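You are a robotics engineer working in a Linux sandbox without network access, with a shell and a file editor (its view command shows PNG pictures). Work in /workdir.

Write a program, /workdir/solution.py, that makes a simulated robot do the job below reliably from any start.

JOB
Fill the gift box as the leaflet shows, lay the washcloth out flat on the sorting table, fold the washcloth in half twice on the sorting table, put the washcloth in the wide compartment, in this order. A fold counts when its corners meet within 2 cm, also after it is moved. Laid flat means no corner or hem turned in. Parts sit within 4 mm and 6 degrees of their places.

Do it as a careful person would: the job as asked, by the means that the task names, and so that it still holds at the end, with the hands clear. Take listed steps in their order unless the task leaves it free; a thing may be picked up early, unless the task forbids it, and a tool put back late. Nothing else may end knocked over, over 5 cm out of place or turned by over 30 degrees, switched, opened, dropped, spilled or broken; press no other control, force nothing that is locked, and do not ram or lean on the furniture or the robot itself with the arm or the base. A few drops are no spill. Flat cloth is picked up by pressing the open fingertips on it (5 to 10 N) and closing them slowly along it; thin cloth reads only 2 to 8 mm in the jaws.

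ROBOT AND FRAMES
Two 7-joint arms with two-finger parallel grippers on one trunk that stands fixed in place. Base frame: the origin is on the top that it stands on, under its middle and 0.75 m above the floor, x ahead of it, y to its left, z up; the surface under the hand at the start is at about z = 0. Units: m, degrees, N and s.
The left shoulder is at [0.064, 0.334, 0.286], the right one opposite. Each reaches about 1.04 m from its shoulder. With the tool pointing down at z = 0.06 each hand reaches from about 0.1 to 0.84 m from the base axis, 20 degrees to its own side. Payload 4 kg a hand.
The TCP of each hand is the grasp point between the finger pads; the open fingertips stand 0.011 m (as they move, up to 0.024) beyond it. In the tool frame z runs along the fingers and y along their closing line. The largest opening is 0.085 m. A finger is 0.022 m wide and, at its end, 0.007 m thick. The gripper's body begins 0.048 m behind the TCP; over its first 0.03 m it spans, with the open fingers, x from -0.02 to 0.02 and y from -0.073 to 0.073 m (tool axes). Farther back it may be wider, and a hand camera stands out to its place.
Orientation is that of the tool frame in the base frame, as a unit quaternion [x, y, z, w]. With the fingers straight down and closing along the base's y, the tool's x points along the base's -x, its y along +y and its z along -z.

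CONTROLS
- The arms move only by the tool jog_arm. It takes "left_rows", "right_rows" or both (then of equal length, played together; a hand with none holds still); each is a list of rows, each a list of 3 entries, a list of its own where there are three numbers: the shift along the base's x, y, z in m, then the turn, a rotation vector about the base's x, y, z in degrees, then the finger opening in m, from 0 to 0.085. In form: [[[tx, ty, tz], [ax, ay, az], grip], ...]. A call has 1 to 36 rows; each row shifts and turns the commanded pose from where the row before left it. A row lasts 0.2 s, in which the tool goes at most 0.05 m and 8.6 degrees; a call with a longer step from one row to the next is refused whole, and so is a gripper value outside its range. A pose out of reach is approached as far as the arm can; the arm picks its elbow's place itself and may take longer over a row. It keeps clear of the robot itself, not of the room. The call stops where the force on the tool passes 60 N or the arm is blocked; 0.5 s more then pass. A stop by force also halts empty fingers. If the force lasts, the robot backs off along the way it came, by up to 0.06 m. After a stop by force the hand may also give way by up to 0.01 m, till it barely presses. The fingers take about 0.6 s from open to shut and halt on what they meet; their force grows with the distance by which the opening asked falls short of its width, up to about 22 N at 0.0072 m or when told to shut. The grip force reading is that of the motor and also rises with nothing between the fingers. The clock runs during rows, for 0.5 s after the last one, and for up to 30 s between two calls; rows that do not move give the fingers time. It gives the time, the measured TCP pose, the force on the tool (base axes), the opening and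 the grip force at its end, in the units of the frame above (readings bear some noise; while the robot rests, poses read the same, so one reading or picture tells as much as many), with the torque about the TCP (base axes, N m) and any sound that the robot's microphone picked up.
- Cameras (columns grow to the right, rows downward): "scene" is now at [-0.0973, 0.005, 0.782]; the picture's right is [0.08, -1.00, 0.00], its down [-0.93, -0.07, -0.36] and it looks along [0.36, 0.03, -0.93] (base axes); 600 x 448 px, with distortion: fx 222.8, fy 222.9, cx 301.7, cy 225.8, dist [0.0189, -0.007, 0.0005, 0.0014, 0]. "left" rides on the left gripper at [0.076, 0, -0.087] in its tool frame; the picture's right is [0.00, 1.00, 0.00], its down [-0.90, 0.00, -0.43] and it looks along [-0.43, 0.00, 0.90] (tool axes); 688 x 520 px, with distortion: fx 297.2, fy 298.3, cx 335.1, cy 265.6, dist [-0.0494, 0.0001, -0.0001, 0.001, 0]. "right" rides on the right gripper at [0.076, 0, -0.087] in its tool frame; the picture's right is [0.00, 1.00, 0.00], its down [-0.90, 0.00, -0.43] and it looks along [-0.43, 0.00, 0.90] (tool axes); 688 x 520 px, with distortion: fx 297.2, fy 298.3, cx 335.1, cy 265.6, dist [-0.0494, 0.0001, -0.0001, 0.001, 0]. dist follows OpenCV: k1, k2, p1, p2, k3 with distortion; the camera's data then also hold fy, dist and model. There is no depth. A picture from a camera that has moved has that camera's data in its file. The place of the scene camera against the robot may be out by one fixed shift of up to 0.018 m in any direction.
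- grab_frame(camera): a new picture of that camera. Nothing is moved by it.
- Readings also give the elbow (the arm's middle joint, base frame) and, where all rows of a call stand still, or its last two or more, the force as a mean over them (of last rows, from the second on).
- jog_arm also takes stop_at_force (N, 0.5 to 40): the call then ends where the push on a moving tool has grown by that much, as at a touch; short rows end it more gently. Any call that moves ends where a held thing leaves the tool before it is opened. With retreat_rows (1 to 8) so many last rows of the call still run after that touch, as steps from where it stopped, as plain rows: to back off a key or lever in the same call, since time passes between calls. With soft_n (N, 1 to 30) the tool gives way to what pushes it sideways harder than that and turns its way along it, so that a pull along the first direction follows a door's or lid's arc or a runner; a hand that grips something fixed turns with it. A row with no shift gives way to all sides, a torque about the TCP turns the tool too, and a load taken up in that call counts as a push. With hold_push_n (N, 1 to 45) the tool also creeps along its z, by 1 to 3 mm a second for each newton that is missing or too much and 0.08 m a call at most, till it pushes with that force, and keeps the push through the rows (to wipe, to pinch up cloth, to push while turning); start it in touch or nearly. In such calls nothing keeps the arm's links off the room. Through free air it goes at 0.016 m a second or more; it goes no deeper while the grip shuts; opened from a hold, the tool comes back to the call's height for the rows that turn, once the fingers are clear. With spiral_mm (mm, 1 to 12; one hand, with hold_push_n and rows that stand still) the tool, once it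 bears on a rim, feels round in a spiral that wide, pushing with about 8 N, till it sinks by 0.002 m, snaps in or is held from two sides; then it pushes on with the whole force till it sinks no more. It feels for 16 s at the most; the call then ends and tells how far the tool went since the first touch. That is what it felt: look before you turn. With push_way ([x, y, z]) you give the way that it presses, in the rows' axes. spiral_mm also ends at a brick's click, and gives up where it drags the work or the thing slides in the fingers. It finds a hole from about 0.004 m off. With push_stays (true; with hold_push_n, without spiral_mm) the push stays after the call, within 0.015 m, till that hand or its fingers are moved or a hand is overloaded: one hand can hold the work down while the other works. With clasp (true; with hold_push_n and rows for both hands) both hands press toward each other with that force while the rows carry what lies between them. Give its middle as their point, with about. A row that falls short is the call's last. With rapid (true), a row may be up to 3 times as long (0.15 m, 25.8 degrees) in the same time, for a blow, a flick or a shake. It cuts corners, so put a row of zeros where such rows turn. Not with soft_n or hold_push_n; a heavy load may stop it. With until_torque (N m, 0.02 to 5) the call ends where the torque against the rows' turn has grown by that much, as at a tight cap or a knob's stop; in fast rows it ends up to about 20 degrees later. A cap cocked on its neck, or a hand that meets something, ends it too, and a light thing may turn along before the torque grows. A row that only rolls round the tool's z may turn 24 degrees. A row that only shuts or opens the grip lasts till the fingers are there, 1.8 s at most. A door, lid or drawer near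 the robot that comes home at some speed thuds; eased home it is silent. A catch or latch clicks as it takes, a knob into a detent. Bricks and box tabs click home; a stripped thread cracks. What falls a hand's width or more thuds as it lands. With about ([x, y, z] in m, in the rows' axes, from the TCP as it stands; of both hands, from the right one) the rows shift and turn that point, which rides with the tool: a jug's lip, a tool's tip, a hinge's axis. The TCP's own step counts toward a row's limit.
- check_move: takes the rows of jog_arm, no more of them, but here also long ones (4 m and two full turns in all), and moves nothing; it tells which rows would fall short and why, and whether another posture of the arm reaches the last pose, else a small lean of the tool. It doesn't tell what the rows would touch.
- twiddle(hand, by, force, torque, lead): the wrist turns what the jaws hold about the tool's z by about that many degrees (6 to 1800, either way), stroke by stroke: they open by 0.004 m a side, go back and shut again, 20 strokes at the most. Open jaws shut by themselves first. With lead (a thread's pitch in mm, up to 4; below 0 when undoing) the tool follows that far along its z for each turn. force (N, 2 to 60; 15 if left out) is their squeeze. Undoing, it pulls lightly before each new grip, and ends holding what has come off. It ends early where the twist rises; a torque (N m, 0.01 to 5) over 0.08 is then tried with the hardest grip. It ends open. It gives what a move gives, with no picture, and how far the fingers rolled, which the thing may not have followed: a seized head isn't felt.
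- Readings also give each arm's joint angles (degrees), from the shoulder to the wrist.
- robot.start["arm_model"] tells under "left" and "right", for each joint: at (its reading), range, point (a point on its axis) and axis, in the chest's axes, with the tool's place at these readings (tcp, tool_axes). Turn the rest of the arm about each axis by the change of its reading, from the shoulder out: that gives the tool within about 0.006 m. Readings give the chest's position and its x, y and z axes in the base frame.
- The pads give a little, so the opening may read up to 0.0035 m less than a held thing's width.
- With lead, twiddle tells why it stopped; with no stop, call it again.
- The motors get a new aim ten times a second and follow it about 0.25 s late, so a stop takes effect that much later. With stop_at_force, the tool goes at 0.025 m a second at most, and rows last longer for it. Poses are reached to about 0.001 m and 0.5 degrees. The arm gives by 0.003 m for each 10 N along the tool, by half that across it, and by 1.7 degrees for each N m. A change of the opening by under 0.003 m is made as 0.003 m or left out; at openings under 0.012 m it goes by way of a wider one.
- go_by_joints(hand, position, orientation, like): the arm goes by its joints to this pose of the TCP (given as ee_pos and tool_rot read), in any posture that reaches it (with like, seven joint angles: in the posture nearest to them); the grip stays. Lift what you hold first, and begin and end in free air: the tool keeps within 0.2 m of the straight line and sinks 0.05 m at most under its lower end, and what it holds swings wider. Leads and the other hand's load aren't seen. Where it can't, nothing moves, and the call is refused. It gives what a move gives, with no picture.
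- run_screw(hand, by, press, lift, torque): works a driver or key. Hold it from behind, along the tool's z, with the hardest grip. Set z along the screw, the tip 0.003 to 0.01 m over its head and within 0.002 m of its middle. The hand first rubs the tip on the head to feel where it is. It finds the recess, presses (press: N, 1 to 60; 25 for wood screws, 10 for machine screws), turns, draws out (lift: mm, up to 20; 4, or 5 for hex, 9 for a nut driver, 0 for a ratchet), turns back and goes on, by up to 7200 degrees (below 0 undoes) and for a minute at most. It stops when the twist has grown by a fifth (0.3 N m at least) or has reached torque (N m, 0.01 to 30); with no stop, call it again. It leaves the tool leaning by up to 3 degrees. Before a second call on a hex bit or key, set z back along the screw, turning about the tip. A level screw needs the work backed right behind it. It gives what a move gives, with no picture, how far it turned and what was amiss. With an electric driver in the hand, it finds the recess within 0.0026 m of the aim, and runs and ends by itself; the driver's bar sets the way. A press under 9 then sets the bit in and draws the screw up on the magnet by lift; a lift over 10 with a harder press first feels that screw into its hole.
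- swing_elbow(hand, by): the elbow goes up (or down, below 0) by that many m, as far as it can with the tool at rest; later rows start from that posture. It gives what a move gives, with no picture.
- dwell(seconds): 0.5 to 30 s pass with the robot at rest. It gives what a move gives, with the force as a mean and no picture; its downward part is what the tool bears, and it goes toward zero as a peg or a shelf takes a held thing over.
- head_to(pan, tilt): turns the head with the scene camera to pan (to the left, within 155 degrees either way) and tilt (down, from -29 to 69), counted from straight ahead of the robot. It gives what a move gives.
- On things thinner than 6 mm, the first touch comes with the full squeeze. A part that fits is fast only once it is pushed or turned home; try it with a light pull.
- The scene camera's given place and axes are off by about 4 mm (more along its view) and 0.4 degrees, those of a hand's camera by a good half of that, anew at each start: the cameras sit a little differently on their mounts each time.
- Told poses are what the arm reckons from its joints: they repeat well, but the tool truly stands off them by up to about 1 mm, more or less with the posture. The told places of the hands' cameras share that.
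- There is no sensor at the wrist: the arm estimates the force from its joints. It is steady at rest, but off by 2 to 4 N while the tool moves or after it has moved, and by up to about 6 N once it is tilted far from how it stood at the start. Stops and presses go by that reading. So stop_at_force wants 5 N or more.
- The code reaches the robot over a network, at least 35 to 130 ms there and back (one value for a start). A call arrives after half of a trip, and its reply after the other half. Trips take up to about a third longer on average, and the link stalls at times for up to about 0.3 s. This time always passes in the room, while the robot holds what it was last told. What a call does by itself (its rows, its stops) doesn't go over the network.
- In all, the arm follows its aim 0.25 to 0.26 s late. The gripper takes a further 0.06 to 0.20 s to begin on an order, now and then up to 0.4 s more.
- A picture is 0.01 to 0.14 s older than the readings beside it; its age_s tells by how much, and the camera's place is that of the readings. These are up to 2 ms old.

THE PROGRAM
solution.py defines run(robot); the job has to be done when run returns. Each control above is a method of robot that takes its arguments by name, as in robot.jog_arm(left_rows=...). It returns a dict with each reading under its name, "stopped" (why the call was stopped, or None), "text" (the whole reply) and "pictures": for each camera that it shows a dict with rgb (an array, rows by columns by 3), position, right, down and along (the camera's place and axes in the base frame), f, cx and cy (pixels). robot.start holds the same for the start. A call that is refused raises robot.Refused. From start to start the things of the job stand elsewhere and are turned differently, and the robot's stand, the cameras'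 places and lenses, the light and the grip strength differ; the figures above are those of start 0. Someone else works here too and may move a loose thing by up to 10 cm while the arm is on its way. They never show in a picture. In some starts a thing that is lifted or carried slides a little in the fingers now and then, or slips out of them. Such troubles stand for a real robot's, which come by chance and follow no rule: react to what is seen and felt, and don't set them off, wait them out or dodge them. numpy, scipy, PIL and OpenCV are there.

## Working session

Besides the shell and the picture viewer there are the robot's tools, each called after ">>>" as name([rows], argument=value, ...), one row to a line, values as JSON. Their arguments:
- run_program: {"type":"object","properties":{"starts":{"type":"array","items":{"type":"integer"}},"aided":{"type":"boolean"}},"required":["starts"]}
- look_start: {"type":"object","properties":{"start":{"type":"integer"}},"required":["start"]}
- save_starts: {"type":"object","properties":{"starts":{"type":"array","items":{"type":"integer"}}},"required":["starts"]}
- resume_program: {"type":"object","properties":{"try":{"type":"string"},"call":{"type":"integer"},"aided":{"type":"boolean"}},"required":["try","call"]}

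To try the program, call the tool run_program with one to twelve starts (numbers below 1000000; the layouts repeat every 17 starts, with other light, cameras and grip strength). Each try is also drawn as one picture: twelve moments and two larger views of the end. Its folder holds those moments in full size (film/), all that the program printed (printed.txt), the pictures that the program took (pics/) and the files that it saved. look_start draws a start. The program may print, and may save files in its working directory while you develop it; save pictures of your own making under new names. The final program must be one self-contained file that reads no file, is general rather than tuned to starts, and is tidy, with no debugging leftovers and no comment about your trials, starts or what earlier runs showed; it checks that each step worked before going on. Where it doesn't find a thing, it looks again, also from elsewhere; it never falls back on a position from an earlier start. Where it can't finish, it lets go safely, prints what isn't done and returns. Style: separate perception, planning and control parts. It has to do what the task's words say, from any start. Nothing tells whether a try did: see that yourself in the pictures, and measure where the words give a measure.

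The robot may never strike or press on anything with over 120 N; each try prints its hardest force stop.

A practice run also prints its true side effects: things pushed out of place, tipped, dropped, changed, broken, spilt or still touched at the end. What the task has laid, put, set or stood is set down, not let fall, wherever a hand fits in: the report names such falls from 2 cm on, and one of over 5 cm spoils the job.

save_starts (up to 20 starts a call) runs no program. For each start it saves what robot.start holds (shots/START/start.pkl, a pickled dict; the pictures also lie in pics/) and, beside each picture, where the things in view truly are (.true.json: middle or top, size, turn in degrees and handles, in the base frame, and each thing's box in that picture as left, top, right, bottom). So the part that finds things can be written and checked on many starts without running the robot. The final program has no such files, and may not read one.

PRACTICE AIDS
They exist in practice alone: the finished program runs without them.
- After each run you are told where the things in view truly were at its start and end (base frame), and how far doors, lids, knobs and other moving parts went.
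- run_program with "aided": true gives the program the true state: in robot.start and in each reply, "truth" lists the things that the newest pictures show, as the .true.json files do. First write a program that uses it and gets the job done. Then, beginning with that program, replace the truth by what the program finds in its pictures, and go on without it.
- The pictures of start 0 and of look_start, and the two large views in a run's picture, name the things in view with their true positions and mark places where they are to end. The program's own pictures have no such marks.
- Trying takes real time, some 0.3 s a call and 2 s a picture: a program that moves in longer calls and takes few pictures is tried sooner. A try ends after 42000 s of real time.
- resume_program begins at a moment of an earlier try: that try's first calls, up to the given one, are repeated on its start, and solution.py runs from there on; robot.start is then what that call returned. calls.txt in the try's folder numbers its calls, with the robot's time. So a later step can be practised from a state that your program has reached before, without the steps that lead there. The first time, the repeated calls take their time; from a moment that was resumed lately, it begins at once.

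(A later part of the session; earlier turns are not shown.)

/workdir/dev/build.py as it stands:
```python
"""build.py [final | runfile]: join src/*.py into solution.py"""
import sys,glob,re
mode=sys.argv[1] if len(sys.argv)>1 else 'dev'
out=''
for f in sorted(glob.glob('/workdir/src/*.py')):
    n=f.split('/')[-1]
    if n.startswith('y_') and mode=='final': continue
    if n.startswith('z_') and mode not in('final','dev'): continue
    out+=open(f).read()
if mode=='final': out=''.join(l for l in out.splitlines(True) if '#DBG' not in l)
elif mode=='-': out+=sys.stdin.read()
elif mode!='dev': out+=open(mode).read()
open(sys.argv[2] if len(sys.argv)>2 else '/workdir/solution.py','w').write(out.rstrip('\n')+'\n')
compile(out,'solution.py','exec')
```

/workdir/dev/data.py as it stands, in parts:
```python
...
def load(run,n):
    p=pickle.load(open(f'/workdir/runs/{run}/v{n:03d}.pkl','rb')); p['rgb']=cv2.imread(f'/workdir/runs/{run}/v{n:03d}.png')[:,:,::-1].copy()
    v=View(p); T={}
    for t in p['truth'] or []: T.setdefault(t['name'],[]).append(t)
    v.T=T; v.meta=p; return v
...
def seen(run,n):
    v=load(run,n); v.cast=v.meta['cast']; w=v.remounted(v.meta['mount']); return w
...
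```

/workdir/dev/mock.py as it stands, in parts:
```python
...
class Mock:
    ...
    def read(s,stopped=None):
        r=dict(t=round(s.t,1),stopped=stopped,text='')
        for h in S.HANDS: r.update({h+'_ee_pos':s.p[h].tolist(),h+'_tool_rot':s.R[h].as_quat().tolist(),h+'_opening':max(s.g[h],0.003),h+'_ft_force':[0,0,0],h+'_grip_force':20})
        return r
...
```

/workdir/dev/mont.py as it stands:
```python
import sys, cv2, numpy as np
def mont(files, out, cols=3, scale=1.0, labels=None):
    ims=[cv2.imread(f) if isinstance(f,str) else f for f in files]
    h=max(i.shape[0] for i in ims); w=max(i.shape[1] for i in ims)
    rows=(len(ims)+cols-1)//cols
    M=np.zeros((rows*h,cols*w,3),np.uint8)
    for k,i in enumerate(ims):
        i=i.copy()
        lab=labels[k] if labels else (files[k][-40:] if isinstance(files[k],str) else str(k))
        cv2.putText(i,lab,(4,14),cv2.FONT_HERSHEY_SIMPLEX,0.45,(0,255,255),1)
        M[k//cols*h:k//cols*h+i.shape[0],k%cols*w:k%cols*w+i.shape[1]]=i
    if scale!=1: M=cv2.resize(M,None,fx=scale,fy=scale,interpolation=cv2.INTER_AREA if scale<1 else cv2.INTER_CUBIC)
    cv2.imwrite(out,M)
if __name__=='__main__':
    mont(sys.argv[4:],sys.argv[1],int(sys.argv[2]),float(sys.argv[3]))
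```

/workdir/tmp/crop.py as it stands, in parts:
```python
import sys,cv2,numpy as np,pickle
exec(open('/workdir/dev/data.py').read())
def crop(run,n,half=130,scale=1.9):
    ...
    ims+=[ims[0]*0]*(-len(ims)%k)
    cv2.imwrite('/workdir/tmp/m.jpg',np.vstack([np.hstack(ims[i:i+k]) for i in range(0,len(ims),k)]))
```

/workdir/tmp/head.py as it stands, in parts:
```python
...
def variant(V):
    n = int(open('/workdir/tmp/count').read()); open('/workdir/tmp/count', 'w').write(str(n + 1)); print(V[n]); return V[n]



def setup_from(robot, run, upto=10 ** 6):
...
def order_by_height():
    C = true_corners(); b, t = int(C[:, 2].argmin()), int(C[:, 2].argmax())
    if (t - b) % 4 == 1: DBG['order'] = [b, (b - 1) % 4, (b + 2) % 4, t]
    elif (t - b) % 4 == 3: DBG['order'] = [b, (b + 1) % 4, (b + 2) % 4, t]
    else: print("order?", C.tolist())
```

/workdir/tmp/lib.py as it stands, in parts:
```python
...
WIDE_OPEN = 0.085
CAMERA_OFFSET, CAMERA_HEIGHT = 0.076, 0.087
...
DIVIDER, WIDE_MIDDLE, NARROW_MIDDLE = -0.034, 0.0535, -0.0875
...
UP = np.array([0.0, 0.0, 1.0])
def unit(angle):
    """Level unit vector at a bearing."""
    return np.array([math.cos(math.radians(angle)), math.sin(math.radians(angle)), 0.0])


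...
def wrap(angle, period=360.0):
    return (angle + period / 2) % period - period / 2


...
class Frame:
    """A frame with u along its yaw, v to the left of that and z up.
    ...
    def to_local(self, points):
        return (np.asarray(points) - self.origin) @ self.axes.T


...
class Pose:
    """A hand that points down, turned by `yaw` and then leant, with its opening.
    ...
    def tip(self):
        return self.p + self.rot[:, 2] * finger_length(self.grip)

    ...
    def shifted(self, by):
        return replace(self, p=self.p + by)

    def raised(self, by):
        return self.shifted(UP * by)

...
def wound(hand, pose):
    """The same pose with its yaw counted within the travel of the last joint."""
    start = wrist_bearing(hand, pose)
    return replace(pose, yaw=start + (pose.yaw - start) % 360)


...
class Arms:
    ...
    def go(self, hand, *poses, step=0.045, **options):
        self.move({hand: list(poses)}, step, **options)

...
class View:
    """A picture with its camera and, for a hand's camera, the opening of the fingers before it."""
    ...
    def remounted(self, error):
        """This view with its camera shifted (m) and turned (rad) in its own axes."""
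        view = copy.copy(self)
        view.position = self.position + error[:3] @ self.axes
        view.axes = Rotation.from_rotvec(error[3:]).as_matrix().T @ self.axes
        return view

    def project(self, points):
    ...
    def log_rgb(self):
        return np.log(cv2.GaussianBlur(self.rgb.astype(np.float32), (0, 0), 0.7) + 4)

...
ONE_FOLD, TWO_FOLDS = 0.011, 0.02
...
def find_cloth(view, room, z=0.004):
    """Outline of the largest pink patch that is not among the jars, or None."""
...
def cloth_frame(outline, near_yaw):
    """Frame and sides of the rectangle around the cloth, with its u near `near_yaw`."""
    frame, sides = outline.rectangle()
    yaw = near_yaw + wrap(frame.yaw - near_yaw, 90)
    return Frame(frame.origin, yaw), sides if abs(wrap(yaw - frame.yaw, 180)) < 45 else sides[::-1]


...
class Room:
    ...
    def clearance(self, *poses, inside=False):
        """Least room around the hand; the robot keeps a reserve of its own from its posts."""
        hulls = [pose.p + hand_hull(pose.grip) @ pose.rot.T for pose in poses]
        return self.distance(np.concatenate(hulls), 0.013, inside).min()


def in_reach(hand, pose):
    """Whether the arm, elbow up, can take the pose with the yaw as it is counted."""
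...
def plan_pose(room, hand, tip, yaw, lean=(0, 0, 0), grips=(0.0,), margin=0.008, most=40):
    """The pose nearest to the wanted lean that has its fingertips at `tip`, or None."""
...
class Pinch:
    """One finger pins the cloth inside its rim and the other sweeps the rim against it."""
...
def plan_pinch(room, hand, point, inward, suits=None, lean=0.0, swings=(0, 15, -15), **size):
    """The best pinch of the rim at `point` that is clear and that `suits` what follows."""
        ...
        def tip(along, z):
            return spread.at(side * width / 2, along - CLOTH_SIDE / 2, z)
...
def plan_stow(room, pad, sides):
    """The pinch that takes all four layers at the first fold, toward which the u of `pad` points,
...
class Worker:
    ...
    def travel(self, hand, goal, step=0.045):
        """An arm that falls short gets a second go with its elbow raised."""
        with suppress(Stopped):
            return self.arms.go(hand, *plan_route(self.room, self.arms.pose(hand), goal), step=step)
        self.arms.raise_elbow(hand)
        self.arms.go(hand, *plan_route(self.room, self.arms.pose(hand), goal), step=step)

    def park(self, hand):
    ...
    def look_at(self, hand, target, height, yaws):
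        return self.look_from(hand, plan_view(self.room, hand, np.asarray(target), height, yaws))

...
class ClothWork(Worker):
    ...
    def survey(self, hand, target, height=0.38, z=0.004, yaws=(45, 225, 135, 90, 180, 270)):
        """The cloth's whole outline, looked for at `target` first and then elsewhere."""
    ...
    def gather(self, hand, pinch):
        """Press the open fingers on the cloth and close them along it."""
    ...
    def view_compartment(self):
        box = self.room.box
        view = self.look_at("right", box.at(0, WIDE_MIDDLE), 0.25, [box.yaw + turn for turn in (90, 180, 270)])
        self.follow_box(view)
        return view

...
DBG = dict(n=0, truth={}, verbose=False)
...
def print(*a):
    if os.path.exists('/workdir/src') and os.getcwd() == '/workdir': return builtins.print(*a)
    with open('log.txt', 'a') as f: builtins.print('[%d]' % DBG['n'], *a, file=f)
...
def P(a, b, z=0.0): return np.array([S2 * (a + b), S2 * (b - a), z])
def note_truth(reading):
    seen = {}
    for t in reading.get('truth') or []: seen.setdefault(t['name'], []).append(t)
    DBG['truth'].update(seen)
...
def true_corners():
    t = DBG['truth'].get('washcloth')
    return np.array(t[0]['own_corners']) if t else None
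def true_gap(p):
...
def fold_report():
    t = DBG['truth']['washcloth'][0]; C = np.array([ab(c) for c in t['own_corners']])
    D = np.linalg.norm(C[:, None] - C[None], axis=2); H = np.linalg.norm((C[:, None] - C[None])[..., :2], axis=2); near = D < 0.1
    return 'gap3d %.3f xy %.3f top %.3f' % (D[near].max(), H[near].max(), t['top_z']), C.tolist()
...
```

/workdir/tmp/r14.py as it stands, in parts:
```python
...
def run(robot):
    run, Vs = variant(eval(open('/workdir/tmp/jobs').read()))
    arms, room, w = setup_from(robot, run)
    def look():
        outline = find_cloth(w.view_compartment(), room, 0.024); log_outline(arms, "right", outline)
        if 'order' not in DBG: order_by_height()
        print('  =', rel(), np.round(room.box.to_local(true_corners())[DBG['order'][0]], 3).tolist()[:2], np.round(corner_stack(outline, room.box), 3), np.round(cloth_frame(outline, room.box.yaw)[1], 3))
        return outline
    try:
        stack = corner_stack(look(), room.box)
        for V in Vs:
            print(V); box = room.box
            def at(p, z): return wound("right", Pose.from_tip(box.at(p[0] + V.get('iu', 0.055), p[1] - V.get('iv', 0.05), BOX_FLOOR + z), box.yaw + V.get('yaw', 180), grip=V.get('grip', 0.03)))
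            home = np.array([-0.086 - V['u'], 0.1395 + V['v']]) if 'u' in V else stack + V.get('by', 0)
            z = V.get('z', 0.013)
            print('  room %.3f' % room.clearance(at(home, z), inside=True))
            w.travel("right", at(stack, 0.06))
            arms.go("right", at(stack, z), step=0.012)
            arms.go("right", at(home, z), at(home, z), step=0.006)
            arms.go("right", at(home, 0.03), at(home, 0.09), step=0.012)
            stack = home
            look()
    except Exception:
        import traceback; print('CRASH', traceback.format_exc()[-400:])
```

```bash
cd /workdir && for s in 136 138 139 140 141 143 145 148 150 151; do grep -E "above|seat|placed|strip t" runs/096_start$s/log.txt | sed -E 's/np.float64//g; s/np.int64//g; s/np.float32//g; s/^\[[0-9]+\] +//; s/ +/ /g' | awk '/strip t/{n++} n>=1 && n<=3' | grep -v "strip t" | head -12 | awk '/above/{k++} k<=3' | cut -c1-62 | tr '\n' '|' | cut -c1-520; echo; done
```

```text
above [0.9, -0.3, -0.4] y0.2 t0/0.1@-90 op 0.0027|seat 0.0012 0 0 [0.6 0.7 1.4] False|placed [-0.1, 0.5, -0.0] y0.3 t0/0.0@45 True ((19), (0.1101781|above [0.6, 0.0, -0.7] y0.4 t0/0.3@172 op 0.0027|seat 0.0005 0 0 [0.4 1. 1. ] False|placed [-0.0, 0.6, -0.0] y-0.7 t0/0.0@45 True ((25), (0.121191|above [-0.2, -1.0, 0.2] y0.3 t0/0.3@7 op 0.0027|seat 0.0005 0 0 [-0.9 -0.3 0.4] False|placed [-0.8, 0.5, -0.0] y0.4 t0/0.0@45 True ((17), (0.1090763|

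above [0.5, 0.4, -0.3] y-0.3 t0/0.2@-28 op 0.0029|seat 0.0007 0 0 [ 0.4 1.4 -0.9] False|placed [-0.8, -0.6, -0.0] y-0.1 t0/0.0@45 True ((19), (0.11459|above [0.6, 0.6, 1.1] y-0.2 t0/0.5@70 op 0.0029|seat 0.0008 0 0 [ 0.5 0.1 -0.5] False|placed [0.6, -0.4, -0.0] y-0.1 t0/0.0@45 True ((24), (0.119740|above [0.3, 1.2, 0.1] y0.1 t0/0.3@88 op 0.0029|seat 0.0002 0 0 [0.4 0.2 0.1] False|placed [0.5, 0.4, -0.0] y-0.1 t0/0.0@45 True ((17), (0.0927711|

above [0.5, -0.7, 0.5] y-0.3 t0/0.2@-120 op 0.0029|seat 0.0007 0 0 [ 1.2 -0.5 0.3] False|placed [0.2, -0.5, -0.0] y-0.2 t0/0.0@45 True ((21), (0.124489|above [-0.2, -0.9, 0.2] y0.1 t0/0.3@208 op 0.0029|seat 0.0002 0 0 [-0.7 -0.5 1.2] False|placed [0.2, -0.7, -0.0] y-0.3 t0/0.0@45 True ((18), (0.125370|above [-0.3, -0.7, -0.3] y-0.3 t0/0.1@-87 op 0.0029|seat 0.0003 0 0 [0.8 0.3 1.2] False|placed [0.4, -0.1, -0.0] y-0.2 t0/0.0@45 True ((25), (0.108788|

above [0.5, -0.1, 0.2] y-0.1 t0/0.2@-90 op 0.0029|seat 0.0006 0 0 [-0.1 -0.1 0.5] False|placed [1.1, -0.2, -0.0] y0.1 t0/0.0@45 True ((21), (0.0717705|above [-0.2, 0.3, -0.7] y-0.2 t0/0.3@26 op 0.0029|seat 0.0169 0 0 [-0.1 -0.2 0.1] True|seat 0.0003 0 0 [0.7 0.5 2.1] False|placed [-0.7, -0.5, -0.0] y0.0 t0/0.0@45 True ((17), (0.091547|above [-0.2, -1.3, 0.7] y-0.2 t0/0.3@37 op 0.0029|seat 0.0014 0 0 [ 1.2 0.5 -0.4] False|placed [-0.2, -0.7, -0.0] y0.0 t0/0.0@45 True ((25), (0.116573|

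above [-0.4, 0.1, 0.2] y-0.4 t0/0.3@203 op 0.0027|seat 0.0005 0 0 [-0.4 -2.1 2.1] False|placed [-0.9, 0.9, -0.0] y0.3 t0/0.0@45 True ((18), (0.0687608|above [-0.1, 0.5, 0.4] y0.3 t0/0.4@-63 op 0.0027|seat 0.0007 0 0 [-0.1 -1.5 2.5] False|placed [0.2, 0.3, -0.0] y0.4 t0/0.0@45 True ((25), (0.1068763)|above [-0.7, 0.0, -0.1] y0.4 t0/0.1@166 op 0.0027|seat 0.0009 0 0 [ 1.4 -1.8 1.8] False|placed [-0.7, 0.7, -0.0] y0.5 t0/0.0@45 True ((17), (0.0945543|

above [0.9, 0.4, -0.3] y0.3 t0/0.3@222 op 0.0027|seat 0.0006 0 0 [-0.4 -0.7 3.1] False|placed [2.1, 0.0, -0.0] y-0.1 t0/0.0@45 True ((18), (0.1029508|above [-0.9, -0.8, 0.4] y-0.3 t1/0.6@-29 op 0.0027|seat 0.0007 0 0 [0.4 0.1 2.1] False|placed [0.3, -0.1, -0.0] y-0.0 t0/0.0@45 True ((25), (0.103693|above [-0.7, -0.5, -0.0] y-0.4 t0/0.3@147 op 0.0027|seat 0.0010 0 0 [ 0.1 -1. 2.7] False|placed [0.3, -0.3, -0.0] y0.0 t0/0.0@45 True ((17), (0.0967678|

above [0.5, -0.3, -0.2] y-0.3 t0/0.3@-110 op 0.0029|seat 0.0009 0 0 [-1. 0.6 -0.3] False|placed [-0.7, -0.1, -0.0] y0.3 t0/0.0@45 True ((19), (0.105177|above [-0.5, -1.1, 0.7] y0.1 t0/0.2@-35 op 0.0029|seat 0.0005 0 0 [-0.6 -0.4 1.1] False|placed [-1.2, -0.4, -0.0] y-0.7 t0/0.0@45 True ((25), (0.11096|above [0.3, -1.3, 0.1] y0.3 t0/0.3@8 op 0.0029|seat 0.0010 0 0 [-0.5 1.4 -0.3] False|placed [-0.6, -0.0, -0.0] y-0.8 t0/0.0@45 True ((16), (0.09269|

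above [-0.3, -0.3, 0.2] y-0.1 t0/0.4@195 op 0.0029|seat 0.0007 0 0 [ 0. 0.3 -0.4] False|placed [-0.5, -0.5, -0.0] y0.4 t0/0.0@45 True ((19), (0.113064|above [0.2, -1.4, 0.9] y0.5 t0/0.1@-40 op 0.0029|seat 0.0023 0 0 [-1. 0.6 3.1] True|placed [0.1, -0.4, -0.0] y0.4 t0/0.0@45 True ((25), (0.1146792|above [-0.8, -0.9, 0.3] y0.5 t1/0.2@33 op 0.0029|seat 0.0006 0 0 [-0.6 1.3 -0.6] False|placed [-1.7, 0.2, -0.0] y0.5 t0/0.0@45 True ((16), (0.1120615|

above [0.8, -0.3, -0.2] y0.3 t0/0.1@-115 op 0.0028|seat -0.0002 0 0 [ 0.6 -0.6 0.9] False|placed [0.4, -0.0, -0.0] y0.1 t0/0.0@45 True ((19), (0.1200862|above [-0.3, 0.1, -1.0] y-0.1 t3/0.2@-9 op 0.0028|seat 0.0022 0 0 [0. 0.2 2.3] True|placed [1.2, 0.5, -0.0] y0.2 t0/0.0@45 True ((25), (0.12136152|above [0.6, -0.8, 0.6] y0.1 t0/0.4@20 op 0.0028|seat 0.0008 0 0 [-0.7 0.8 0.7] False|placed [1.5, -0.6, -0.0] y0.3 t0/0.0@45 True ((17), (0.0851696|

above [0.9, -0.3, 0.4] y0.0 t0/0.2@174 op 0.0028|seat 0.0009 0 0 [1. 1.2 0.1] False|placed [0.4, 0.2, -0.0] y0.2 t0/0.0@45 True ((19), (0.0671818)|above [-0.1, -1.0, -0.6] y0.1 t0/0.1@187 op 0.0028|seat 0.0012 0 0 [-0.8 0.7 0.5] False|placed [0.4, 0.1, -0.0] y0.2 t0/0.0@45 True ((25), (0.11683667|above [0.2, -0.5, -0.4] y0.3 t0/0.3@-6 op 0.0028|seat 0.0013 0 0 [0.7 1.3 0.7] False|placed [0.7, -0.6, -0.0] y0.2 t0/0.0@45 True ((17), (0.0884703|
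```

```bash
cd /workdir && echo 0 > tmp/count && cat > tmp/jobs <<'E'
[("096_start151",[dict(u=0.0,v=0.001,iu=0.03,iv=0.038,grip=0.0,z=0.012),dict(u=0.002,v=0.007,iu=0.03,iv=0.038,grip=0.0,z=0.012),dict(u=0.004,v=0.013,iu=0.03,iv=0.038,grip=0.0,z=0.012)]),
 ("096_start141",[dict(u=0.0,v=0.001,iu=0.03,iv=0.038,grip=0.0,z=0.012),dict(u=0.002,v=0.007,iu=0.03,iv=0.038,grip=0.0,z=0.012),dict(u=0.004,v=0.013,iu=0.03,iv=0.038,grip=0.0,z=0.012)])]
E
python3 - <<'E'
s=open('/workdir/tmp/r14.py').read()
s=s.replace("""            stack = home
            look()
""","""            stack = home
            look()
        for h, t in ((0.16, 180), (0.16, 90), (0.13, 270)):
            try: w.look_at("right", box.at(-0.075, 0.13, 0.03), h, [box.yaw + t])
            except Failed as e: print(e)
""")
open('/workdir/tmp/r14.py','w').write(s)
E
cat tmp/head.py tmp/r14.py | python3 dev/build.py -
```

```text
(no output)
```

>>> resume_program(try="096_start151", call=303, aided=true)

```text
start 151: the program ran to its end; ended at 560 s after 26 calls; force stops 0; side effects: none; picture: runs/103_start151/film.png
truly, at the start (base frame, m): long strip middle [0.566, -0.481, 0.028], turned -45.0 degrees; short strip middle [0.495, -0.551, 0.028], turned -45.0 degrees; short strip middle [0.531, -0.516, 0.028], turned -45.0 degrees; pink jar middle [0.453, -0.597, 0.04], turned -7.0 degrees; yellow jar middle [0.468, -0.726, 0.04], turned 151.0 degrees; green jar middle [0.4, -0.544, 0.04], turned -32.0 degrees; purple jar middle [0.347, -0.598, 0.04], turned -107.0 degrees; orange jar middle [0.507, -0.65, 0.04], turned 18.0 degrees; blue jar middle [0.4, -0.651, 0.04], turned -82.0 degrees; washcloth middle [0.074, -0.16, 0.022], its own corners [[0.108, -0.195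, 0.003], [0.073, -0.082, 0.006], [0.002, -0.173, 0.032], [0.076, -0.266, 0.003]], 29% lying open; sorting table top [0.362, -0.189, 0.0], turned -45.0 degrees; wide compartment top [0.365, -0.381, 0.01], turned -45.0 degrees; gift leaflet middle [0.462, -0.073, 0.133], turned -45.0 degrees; gift box middle [0.328, -0.419, 0.031], turned -45.0 degrees; gift board middle [0.407, -0.498, 0.01], turned -45.0 degrees
truly, at the end (base frame, m): long strip middle [0.266, -0.481, 0.03], turned -45.0 degrees; short strip middle [0.246, -0.46, 0.03], turned -135.0 degrees; short strip middle [0.286, -0.501, 0.03], turned -136.0 degrees; pink jar middle [0.246, -0.421, 0.043], turned -7.0 degrees; yellow jar middle [0.283, -0.461, 0.043], turned 149.0 degrees; green jar middle [0.325, -0.502, 0.043], turned -33.0 degrees; purple jar middle [0.206, -0.458, 0.043], turned -109.0 degrees; orange jar middle [0.247, -0.499, 0.043], turned 17.0 degrees; blue jar middle [0.288, -0.543, 0.043], turned -79.0 degrees; washcloth middle [0.366, -0.352, 0.022], its own corners [[0.38, -0.277, 0.025], [0.379, -0.276, 0.014], [0.358, -0.273, 0.045], [0.369, -0.271, 0.014]], 25% lying open; sorting table top [0.362, -0.189, 0.0], turned -45.0 degrees; wide compartment top [0.366, -0.382, 0.01], turned -45.0 degrees; gift box middle [0.328, -0.419, 0.031], turned -45.0 degrees; gift board middle [0.407, -0.498, 0.01], turned -45.0 degrees; gift leaflet middle [0.462, -0.073, 0.133], turned -45.0 degrees
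```

>>> resume_program(try="096_start141", call=316, aided=true)

```text
start 141: the program ran to its end; ended at 641 s after 26 calls; force stops 0; side effects: none; picture: runs/104_start141/film.png
truly, at the start (base frame, m): long strip middle [0.566, -0.481, 0.028], turned -45.0 degrees; short strip middle [0.495, -0.552, 0.028], turned -45.0 degrees; short strip middle [0.53, -0.516, 0.028], turned -45.0 degrees; pink jar middle [0.453, -0.598, 0.04], turned -7.0 degrees; yellow jar middle [0.438, -0.725, 0.04], turned 116.0 degrees; green jar middle [0.4, -0.544, 0.04], turned -32.0 degrees; purple jar middle [0.346, -0.598, 0.04], turned -107.0 degrees; orange jar middle [0.506, -0.651, 0.04], turned 18.0 degrees; blue jar middle [0.4, -0.651, 0.04], turned -82.0 degrees; washcloth middle [0.15, -0.116, 0.02], its own corners [[0.182, -0.159, 0.003], [0.171, -0.043, 0.003], [0.082, -0.111, 0.027], [0.125, -0.224, 0.003]], 32% lying open; sorting table top [0.362, -0.189, 0.0], turned -45.0 degrees; wide compartment top [0.365, -0.381, 0.01], turned -45.0 degrees; gift leaflet middle [0.398, -0.02, 0.133], turned -28.0 degrees; gift box middle [0.327, -0.419, 0.031], turned -45.0 degrees; gift board middle [0.407, -0.499, 0.01], turned -45.0 degrees
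truly, at the end (base frame, m): long strip middle [0.265, -0.483, 0.03], turned -45.0 degrees; short strip middle [0.245, -0.462, 0.03], turned -136.0 degrees; short strip middle [0.286, -0.504, 0.03], turned -135.0 degrees; pink jar middle [0.242, -0.423, 0.043], turned -8.0 degrees; yellow jar middle [0.284, -0.465, 0.043], turned 115.0 degrees; green jar middle [0.324, -0.506, 0.043], turned -34.0 degrees; purple jar middle [0.206, -0.462, 0.043], turned -108.0 degrees; orange jar middle [0.248, -0.503, 0.043], turned 17.0 degrees; blue jar middle [0.288, -0.545, 0.043], turned -85.0 degrees; washcloth middle [0.365, -0.35, 0.025], its own corners [[0.371, -0.271, 0.013], [0.362, -0.27, 0.024], [0.362, -0.27, 0.038], [0.354, -0.277, 0.046]], 23% lying open; sorting table top [0.362, -0.189, 0.0], turned -45.0 degrees; wide compartment top [0.365, -0.384, 0.01], turned -45.0 degrees; gift box middle [0.327, -0.421, 0.031], turned -45.0 degrees; gift board middle [0.406, -0.499, 0.01], turned -45.0 degrees; gift leaflet middle [0.411, -0.006, 0.133], turned -31.0 degrees
```

```bash
cd /workdir; for d in $(ls -d runs/* | tail -2); do echo $d; cut -c1-200 $d/log.txt; done
```

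```text
runs/103_start151
[0] ('096_start151', [{'u': 0.0, 'v': 0.001, 'iu': 0.03, 'iv': 0.038, 'grip': 0.0, 'z': 0.012}, {'u': 0.002, 'v': 0.007, 'iu': 0.03, 'iv': 0.038, 'grip': 0.0, 'z': 0.012}, {'u': 0.004, 'v': 0.013, 'iu
[0]   strip [0.246, -0.033, 0.0] [0.046 0.025 0.024]
[1]   box (array([-0.1,  1.1,  0. ]), '-0.51', 80)
[1]   = gap3d 0.033 xy 0.026 top 0.049 [[0,0,14],[1,1,19],[-14,-4,15],[-16,-19,36]] [-0.048, 0.132] [-0.062  0.13 ] [0.145 0.142]
[1] {'u': 0.0, 'v': 0.001, 'iu': 0.03, 'iv': 0.038, 'grip': 0.0, 'z': 0.012}
[1]   room 0.010
[2]   box (array([-0.4,  0.2,  0. ]), '0.08', 81)
[2]   = gap3d 0.035 xy 0.023 top 0.046 [[0,0,16],[0,0,23],[-14,-2,15],[-18,-15,42]] [-0.065, 0.136] [-0.082  0.137] [0.145 0.143]
[2] {'u': 0.002, 'v': 0.007, 'iu': 0.03, 'iv': 0.038, 'grip': 0.0, 'z': 0.012}
[2]   room 0.007
[3]   box (array([-0. , -0.1,  0. ]), '0.00', 80)
[3]   = gap3d 0.037 xy 0.023 top 0.046 [[0,0,15],[0,0,23],[-11,-4,14],[-17,-16,44]] [-0.066, 0.137] [-0.082  0.137] [0.145 0.142]
[3] {'u': 0.004, 'v': 0.013, 'iu': 0.03, 'iv': 0.038, 'grip': 0.0, 'z': 0.012}
[3]   room 0.006
[4]   box (array([0.1, 0.5, 0. ]), '-0.09', 80)
[4]   = gap3d 0.038 xy 0.023 top 0.046 [[0,0,14],[2,0,25],[-10,-4,14],[-17,-13,45]] [-0.066, 0.136] [-0.083  0.138] [0.146 0.141]
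runs/104_start141
[0] ('096_start141', [{'u': 0.0, 'v': 0.001, 'iu': 0.03, 'iv': 0.038, 'grip': 0.0, 'z': 0.012}, {'u': 0.002, 'v': 0.007, 'iu': 0.03, 'iv': 0.038, 'grip': 0.0, 'z': 0.012}, {'u': 0.004, 'v': 0.013, 'iu
[0]   strip [0.239, -0.031, 0.0] [0.044 0.039 0.028]
[1]   box (array([-0.7, -1.1,  0. ]), '-0.61', 80)
[1]   = gap3d 0.030 xy 0.022 top 0.055 [[0,0,13],[2,-13,23],[-1,-6,31],[-2,-22,33]] [-0.053, 0.126] [-0.049  0.118] [0.141 0.138]
[1] {'u': 0.0, 'v': 0.001, 'iu': 0.03, 'iv': 0.038, 'grip': 0.0, 'z': 0.012}
[1]   room 0.010
[2]   box (array([0.1, 0.2, 0. ]), '0.03', 80)
[2]   = gap3d 0.031 xy 0.018 top 0.049 [[0,0,13],[-5,-8,28],[-4,-3,38],[-6,-17,38]] [-0.079, 0.137] [-0.083  0.137] [0.138 0.138]
[2] {'u': 0.002, 'v': 0.007, 'iu': 0.03, 'iv': 0.038, 'grip': 0.0, 'z': 0.012}
[2]   room 0.007
[3]   box (array([-0.1, -0.1,  0. ]), '-0.02', 80)
[3]   = gap3d 0.036 xy 0.019 top 0.049 [[0,0,13],[-5,-8,28],[-3,-5,40],[-5,-18,44]] [-0.079, 0.138] [-0.084  0.137] [0.138 0.136]
[3] {'u': 0.004, 'v': 0.013, 'iu': 0.03, 'iv': 0.038, 'grip': 0.0, 'z': 0.012}
[3]   room 0.006
[4]   box (array([0.1, 0.6, 0. ]), '0.03', 80)
[4]   = gap3d 0.038 xy 0.019 top 0.049 [[0,0,13],[-7,-6,24],[-7,-6,38],[-8,-17,46]] [-0.076, 0.137] [-0.084  0.14 ] [0.137 0.135]
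```

```bash
cd /workdir && cat > tmp/r15.py <<'E'

def rel(yaw):
    C = true_corners()[DBG['order']].copy(); z = C[:, 2].copy(); C = Frame(C[0].copy(), yaw).to_local(C); C[:, 2] = z
    return fold_report()[0][12:] + ' ' + str((C * 1000).round().astype(int).tolist()).replace(' ', '')

def watch(w, target, frm, dist=0.3, elev=25):
    # left camera looks at target from bearing frm
    for el in (elev, elev + 10, elev + 20, elev + 30):
        pose = Pose(np.zeros(3), frm, unit(frm + 180) * (90 - el - 5), WIDE_OPEN)
        camera = pose.rot @ [CAMERA_OFFSET, 0, -CAMERA_HEIGHT]; sight = pose.rot @ [-0.25, 0, 1]
        pose = wound("left", pose.shifted(target - camera - sight * dist))
        if in_reach("left", pose) and w.room.clearance(pose) > 0.02:
            w.travel("left", pose); return
    print("no watch")

def run(robot):
    run, V = variant(eval(open('/workdir/tmp/jobs').read()))
    arms, room, w = setup_from(robot, run)
    try:
        w.park("right")
        outline = w.survey("left", w.strip.at(0.035, 0.065), 0.26, TWO_FOLDS)
        order_by_height(); print('table', rel(w.strip.yaw + 90))
        w.park("left"); w.view_compartment(); box = room.box
        pinch, poses, release = plan_stow(room, *cloth_frame(outline, w.strip.yaw + 90))
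        w.pinch("right", pinch, corner=False, z=TWO_FOLDS)
        def rep(t, cam="right"):
            arms.look(cam); tip = arms.pose("right").tip; yaw = arms.pose("right").yaw - pinch.yaw + w.strip.yaw + 90
            print(t, rel(yaw), np.round(Frame(tip, yaw).to_local(true_corners()[DBG['order'][0]]) * 1000))
        rep("pinched")
        for k, p in enumerate(poses):
            arms.go("right", p, step=0.02 if k < 6 else 0.012)
            if k == 3: watch(w, box.at(-0.05, WIDE_MIDDLE, 0.08), box.yaw + 150)
            rep(k, "left" if k >= 3 else "right")
        arms.go("right", *release); rep("free", "left")
    except Exception:
        import traceback; print('CRASH', traceback.format_exc()[-400:])
E
echo 0 > tmp/count; echo '[("096_start151",{}),("096_start141",{})]' > tmp/jobs; cat tmp/head.py tmp/r15.py | python3 dev/build.py -
```

```text
(no output)
```

>>> resume_program(try="096_start151", call=289, aided=true)

```text
start 151: the program ran to its end; ended at 524 s after 36 calls; force stops 0; side effects: none; picture: runs/105_start151/film.png
truly, at the start (base frame, m): long strip middle [0.566, -0.481, 0.028], turned -45.0 degrees; short strip middle [0.495, -0.551, 0.028], turned -45.0 degrees; short strip middle [0.531, -0.516, 0.028], turned -45.0 degrees; pink jar middle [0.453, -0.597, 0.04], turned -7.0 degrees; yellow jar middle [0.468, -0.726, 0.04], turned 151.0 degrees; green jar middle [0.4, -0.544, 0.04], turned -32.0 degrees; purple jar middle [0.347, -0.598, 0.04], turned -107.0 degrees; orange jar middle [0.507, -0.65, 0.04], turned 18.0 degrees; blue jar middle [0.4, -0.651, 0.04], turned -82.0 degrees; washcloth middle [0.074, -0.16, 0.022], its own corners [[0.108, -0.195, 0.003], [0.073, -0.082, 0.006],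 [0.002, -0.173, 0.032], [0.076, -0.266, 0.003]], 29% lying open; sorting table top [0.362, -0.189, 0.0], turned -45.0 degrees; wide compartment top [0.365, -0.381, 0.01], turned -45.0 degrees; gift leaflet middle [0.462, -0.073, 0.133], turned -45.0 degrees; gift box middle [0.328, -0.419, 0.031], turned -45.0 degrees; gift board middle [0.407, -0.498, 0.01], turned -45.0 degrees
truly, at the end (base frame, m): long strip middle [0.266, -0.481, 0.03], turned -45.0 degrees; short strip middle [0.246, -0.46, 0.03], turned -135.0 degrees; short strip middle [0.286, -0.502, 0.03], turned -136.0 degrees; pink jar middle [0.246, -0.421, 0.043], turned -7.0 degrees; yellow jar middle [0.283, -0.461, 0.043], turned 149.0 degrees; green jar middle [0.325, -0.503, 0.043], turned -33.0 degrees; purple jar middle [0.206, -0.458, 0.043], turned -109.0 degrees; orange jar middle [0.247, -0.5, 0.043], turned 17.0 degrees; blue jar middle [0.287, -0.543, 0.043], turned -79.0 degrees; washcloth middle [0.362, -0.371, 0.022], its own corners [[0.388, -0.291, 0.019], [0.368, -0.281, 0.016], [0.364, -0.288, 0.037], [0.377, -0.282, 0.016]], 26% lying open; sorting table top [0.362, -0.189, 0.0], turned -45.0 degrees; wide compartment top [0.366, -0.382, 0.01], turned -45.0 degrees; gift box middle [0.328, -0.42, 0.031], turned -45.0 degrees; gift board middle [0.407, -0.498, 0.01], turned -45.0 degrees; gift leaflet middle [0.462, -0.073, 0.133], turned -45.0 degrees; teal t-shirt middle [0.607, -0.788, 0.037], its own corners (two of the hem, then the upper outer ends) [[0.662, -0.845, 0.002], [0.603, -0.801, 0.001], [0.638, -0.688, 0.001], [0.586, -0.885, 0.001]], the middle of its top edge [0.557, -0.72, 0.005], 19% lying open
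truly, parts that move: left drawer of the table slides from 0 (shut) to 310 (open) mm: 0 at the start, 0 to 0 on the way, 0 at the end; right drawer of the table slides from 0 (shut) to 310 (open) mm: 0 at the start, 0 to 0 on the way, 0 at the end
```

```bash
cd /workdir; for d in $(ls -d runs/* | tail -1); do echo $d; cut -c1-200 $d/log.txt; done
```

```text
runs/105_start151
[0] ('096_start151', {})
[0]   strip [0.246, -0.033, 0.0] [0.046 0.025 0.024]
[1] table xy 0.013 top 0.038 [[0,0,4],[2,1,9],[-6,4,8],[-4,-9,27]]
[2]   box (array([-1.4,  1.8,  0. ]), '-0.11', 78)
[3]   pinched right z 0.0084 op 0.0104 gf 18.7 lean [-8. -9.  0.] c0:98mm
[4] pinched xy 0.012 top 0.042 [[0,0,4],[1,1,9],[-6,4,7],[-4,-9,28]] [-97.  31.  -7.]
[5] 0 xy 0.014 top 0.079 [[0,0,3],[4,2,9],[-6,3,5],[-5,-9,26]] [-89.  34. -44.]
[6] 1 xy 0.034 top 0.140 [[0,0,4],[11,1,15],[6,4,10],[-22,-9,22]] [ -20.   53. -105.]
[7] 2 xy 0.034 top 0.201 [[0,0,51],[1,6,75],[-3,8,72],[-32,-3,81]] [  -3.   49. -120.]
[7]    jog left t 509.6 [0.299, 0.134, 0.221] goal [0.317, 0.082, 0.186] yaw 112/105 F [ 0.9 -1.1 -2.2] op 0.0852 stopped in row 10 (left hand): the arm was blocked; the commanded pose is now the meas
[7]    elbow left 0.189 -> 0.065 [1.2, 34.2, -67.5, 130.3, -40.6, -19.8, 62.2] [24.9, 19.9, -30.5, 130.8, 32.6, -16.7, -17.4] [0.298, 0.135, 0.219]
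[8] 3 xy 0.035 top 0.193 [[0,0,47],[6,6,70],[4,2,62],[-25,-11,70]] [ -13.   48. -118.]
[9] 4 xy 0.020 top 0.178 [[0,0,44],[12,6,64],[7,3,54],[-5,-6,66]] [ -50.   46. -105.]
[10] 5 xy 0.026 top 0.154 [[0,0,31],[10,7,53],[3,5,44],[-11,-7,59]] [-71.  42. -94.]
[11] 6 xy 0.024 top 0.119 [[0,0,65],[23,9,64],[10,6,64],[8,-4,85]] [-100.   42.  -25.]
[12] 7 xy 0.029 top 0.079 [[0,0,16],[20,9,19],[7,6,16],[-2,-9,41]] [-95.  44. -34.]
[13] 8 xy 0.027 top 0.058 [[0,0,16],[20,9,19],[7,6,16],[0,-9,38]] [-106.   42.  -11.]
[14] 9 xy 0.024 top 0.054 [[0,0,16],[20,8,19],[6,6,16],[2,-8,38]] [-108.   42.   -7.]
[15] free xy 0.024 top 0.047 [[0,0,16],[20,9,19],[7,6,16],[3,-8,37]] [-122.   42.  -95.]
```

```bash
cd /workdir && python3 - <<'E'
exec(open('dev/data.py').read())
ims=[]
for n in (6,7,8,9,10,11,12,13,15):
    v=seen('105_start151',n); C=np.array(v.T['washcloth'][0]['own_corners']); im=cv2.convertScaleAbs(v.rgb[:,:,::-1].copy(),alpha=1.3)
    for k,col in zip((1,0,3,2),((255,0,0),(0,255,0),(0,255,255),(0,0,255))): cv2.circle(im,tuple(v.project(C[k]).astype(int).tolist()),2,col,-1)
    c=v.project(np.array(v.T['washcloth'][0]['centre'])).astype(int); h=120 if n>7 else 240
    im=cv2.copyMakeBorder(im,h,h,h,h,0); c=np.clip(c,0,(687,519)); im=cv2.resize(im[c[1]:c[1]+2*h,c[0]:c[0]+2*h],(460,460),interpolation=cv2.INTER_CUBIC); cv2.putText(im,str(n),(5,15),0,0.5,(0,255,255),1); ims.append(im)
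cv2.imwrite('tmp/m.jpg',np.vstack([np.hstack(ims[i:i+3]) for i in (0,3,6)]))
E
```

```text
(no output)
```

View /workdir/tmp/m.jpg

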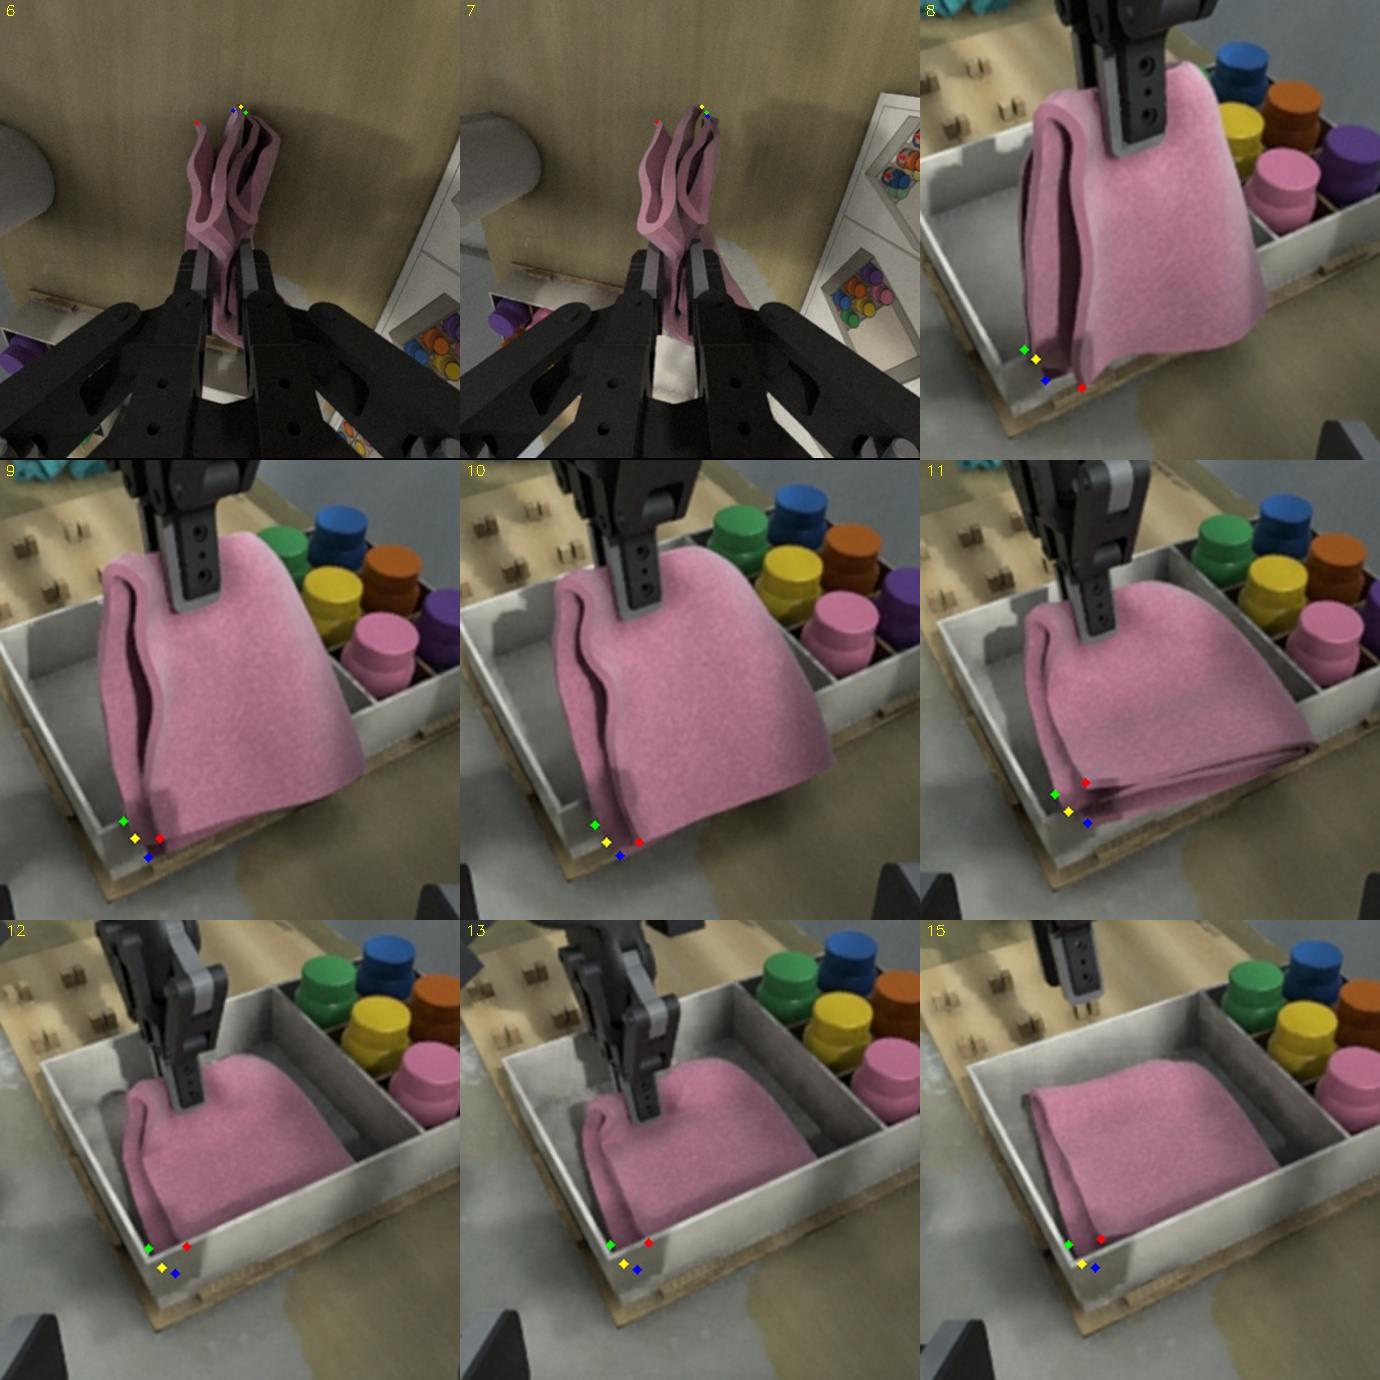

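```bash
cd /workdir && cat > tmp/r16.py <<'E'

def rel(yaw):
    C = true_corners()[DBG['order']].copy(); z = C[:, 2].copy(); C = Frame(C[0].copy(), yaw).to_local(C); C[:, 2] = z
    return fold_report()[0][12:] + ' ' + str((C * 1000).round().astype(int).tolist()).replace(' ', '')

def old_view(run, n):
    p = pickle.load(open(f'/workdir/runs/{run}/v{n:03d}.pkl', 'rb')); p['rgb'] = cv2.imread(f'/workdir/runs/{run}/v{n:03d}.png')[:, :, ::-1].copy()
    note_truth(p); return View(p, p['cast']).remounted(p['mount'])

PATHS = dict(
  old=((-0.09, 0.165, -12), (-0.06, 0.15, -12), (-0.045, 0.125, -12), (-0.01, 0.09, -12), (0.013, 0.05, -12), (0.024, 0.027, -12), (0.034, 0.022, -12)),
  rim=((-0.09, 0.165, 22), (-0.06, 0.15, 25), (-0.045, 0.125, 15), (-0.01, 0.09, -10), (0.013, 0.05, -15), (0.022, 0.027, -15), (0.028, 0.022, -15)),
  floor=((-0.06, 0.185, 25), (-0.045, 0.185, 25), (-0.045, 0.135, 25), (-0.025, 0.11, 10), (0.0, 0.08, -10), (0.018, 0.045, -15), (0.028, 0.022, -15)),
)

def plan_stow2(room, pad, sides, V):
    box, turn = room.box, wrap(room.box.yaw - pad.yaw)
    def way(pinch, aside):
        start, v = pinch.pose(0.0).tip, WIDE_MIDDLE + aside - 0.005
        marks = [(start + UP * z, pinch.yaw, pinch.lean) for z in (0.05, 0.11, 0.17)]
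        marks += [(box.at(u, v, z), pinch.yaw + turn, unit(box.yaw) * l) for u, z, l in PATHS[V['path']]]
        poses = [plan_pose(room, "right", *mark, margin=-1) for mark in marks]
        return poses if all(poses) else None
    aside, d = V.get('aside', 0.025), V.get('d', 0.039)
    pinch = plan_pinch(room, "right", pad.at(sides[0] / 2, aside), pad.yaw + 180, lambda pinch: way(pinch, aside), V.get('lean', 12), (0,), depth=d, opening=d + V.get('gap', 0.014), height=0.05)
    poses = way(pinch, aside); end = poses[-1]
    undo = Pinch(end.tip + unit(box.yaw) * pinch.depth, box.yaw + 180, end.yaw, end.lean, pinch.depth)
    release = [undo.pose(opening, end.tip[2] + 0.1 * opening) for opening in (0.02, 0.028, 0.028)]
    print('leans', np.round(pinch.lean @ unit(pad.yaw)), [int(round(p.lean @ unit(box.yaw))) for p in poses[3:]], 'room %.3f' % room.clearance(*poses[3:], *release, inside=True))
    return pinch, poses, release + [release[-1].raised(0.03), release[-1].raised(0.09)]

PIC = {"096_start151": 77, "096_start141": 76, "096_start136": 76, "096_start143": 82, "096_start139": 99, "096_start150": 105}
def run(robot):
    run, V = variant(eval(open('/workdir/tmp/jobs').read()))
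    arms, room, w = setup_from(robot, run, PIC[run])
    try:
        outline = find_cloth(old_view(run, PIC[run]), room, TWO_FOLDS)
        order_by_height(); print('table', rel(w.strip.yaw + 90)); box = room.box
        pinch, poses, release = plan_stow2(room, *cloth_frame(outline, w.strip.yaw + 90), V)
        arms.go("left", arms.pose("left").raised(max(0, 0.25 - arms.pose("left").p[2])), Pose(P(0.02, 0.25, 0.36), arms.pose("left").yaw, grip=0.085), step=0.049)
        w.travel("right", pinch.pose(pinch.opening, pinch.height + 0.02))
        w.gather("right", pinch)
        arms.go("right", *poses[:3], step=0.02)
        arms.go("right", *poses[3:5], step=0.02); arms.look("right"); print('hang', rel(box.yaw))
        arms.go("right", *poses[5:], step=0.012)
        arms.go("right", *release)
        arms.look("right"); print('STOWED', rel(box.yaw), np.round(box.to_local(true_corners()).mean(0), 3).tolist())
    except Exception:
        import traceback; print('CRASH', traceback.format_exc()[-400:])
E
cat > tmp/last.sh <<'E'
#!/bin/bash
cd /workdir; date; for d in $(ls -d runs/* | tail -${1:-1}); do grep -v "  strip" $d/log.txt | sed -E 's/^\[[0-9]+\] +//' | cut -c1-${2:-170}; done
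E
chmod +x tmp/last.sh
echo 0 > tmp/count; echo '[("096_start151",dict(path="rim",lean=20)),("096_start151",dict(path="floor",lean=20)),("096_start151",dict(path="rim",lean=12))]' > tmp/jobs; cat tmp/head.py tmp/r16.py | python3 dev/build.py -
```

```text
(no output)
```

>>> resume_program(try="096_start151", call=289, aided=true)

```text
start 151: the program ran to its end; ended at 506 s after 11 calls; force stops 0; side effects: none; picture: runs/106_start151/film.png
truly, at the start (base frame, m): long strip middle [0.566, -0.481, 0.028], turned -45.0 degrees; short strip middle [0.495, -0.551, 0.028], turned -45.0 degrees; short strip middle [0.531, -0.516, 0.028], turned -45.0 degrees; pink jar middle [0.453, -0.597, 0.04], turned -7.0 degrees; yellow jar middle [0.468, -0.726, 0.04], turned 151.0 degrees; green jar middle [0.4, -0.544, 0.04], turned -32.0 degrees; purple jar middle [0.347, -0.598, 0.04], turned -107.0 degrees; orange jar middle [0.507, -0.65, 0.04], turned 18.0 degrees; blue jar middle [0.4, -0.651, 0.04], turned -82.0 degrees; washcloth middle [0.074, -0.16, 0.022], its own corners [[0.108, -0.195, 0.003], [0.073, -0.082, 0.006], [0.002, -0.173, 0.032], [0.076, -0.266, 0.003]], 29% lying open; sorting table top [0.362, -0.189, 0.0], turned -45.0 degrees; wide compartment top [0.365, -0.381, 0.01], turned -45.0 degrees; gift leaflet middle [0.462, -0.073, 0.133], turned -45.0 degrees; gift box middle [0.328, -0.419, 0.031], turned -45.0 degrees; gift board middle [0.407, -0.498, 0.01], turned -45.0 degrees
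truly, at the end (base frame, m): long strip middle [0.268, -0.483, 0.03], turned -46.0 degrees; short strip middle [0.248, -0.462, 0.03], turned -136.0 degrees; short strip middle [0.288, -0.503, 0.03], turned -136.0 degrees; pink jar middle [0.248, -0.423, 0.043], turned -8.0 degrees; yellow jar middle [0.285, -0.463, 0.043], turned 149.0 degrees; green jar middle [0.325, -0.502, 0.043], turned -33.0 degrees; purple jar middle [0.208, -0.46, 0.043], turned -109.0 degrees; orange jar middle [0.249, -0.501, 0.043], turned 17.0 degrees; blue jar middle [0.289, -0.545, 0.043], turned -79.0 degrees; washcloth middle [0.361, -0.37, 0.023], its own corners [[0.387, -0.289, 0.017], [0.362, -0.28, 0.017], [0.369, -0.286, 0.036], [0.376, -0.278, 0.016]], 26% lying open; sorting table top [0.362, -0.189, 0.0], turned -45.0 degrees; wide compartment top [0.369, -0.384, 0.01], turned -46.0 degrees; gift box middle [0.33, -0.422, 0.031], turned -46.0 degrees; gift board middle [0.409, -0.501, 0.01], turned -45.0 degrees; gift leaflet middle [0.462, -0.073, 0.133], turned -45.0 degrees; teal t-shirt middle [0.607, -0.788, 0.037], its own corners (two of the hem, then the upper outer ends) [[0.662, -0.845, 0.002], [0.603, -0.801, 0.001], [0.638, -0.688, 0.001], [0.586, -0.885, 0.001]], the middle of its top edge [0.557, -0.72, 0.005], 19% lying open
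truly, parts that move: left drawer of the table slides from 0 (shut) to 310 (open) mm: 0 at the start, 0 to 0 on the way, 0 at the end; right drawer of the table slides from 0 (shut) to 310 (open) mm: 0 at the start, 0 to 0 on the way, 0 at the end
```

```bash
/workdir/tmp/last.sh
```

```text
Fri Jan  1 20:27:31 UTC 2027
('096_start151', {'path': 'rim', 'lean': 20})
table xy 0.013 top 0.038 [[0,0,4],[2,1,9],[-6,4,8],[-4,-9,27]]
leans -20.0 [22, 25, 15, -10, -15, -15, -15] room -0.000
pinched right z 0.0118 op 0.01 gf 20.4 lean [-13. -15.   0.] c0:94mm
hang xy 0.022 top 0.174 [[0,0,52],[20,8,68],[14,11,58],[0,7,74]]
STOWED xy 0.026 top 0.050 [[0,0,17],[24,11,17],[8,11,16],[9,1,36]] [-0.063, 0.129, 0.022]
```

```bash
cd /workdir && echo 0 > tmp/count; echo '[("096_start151",dict(path="floor",lean=20)),("096_start151",dict(path="floor",lean=12,aside=0.0)),("096_start151",dict(path="rim",lean=12,aside=0.045))]' > tmp/jobs
```

```text
(no output)
```

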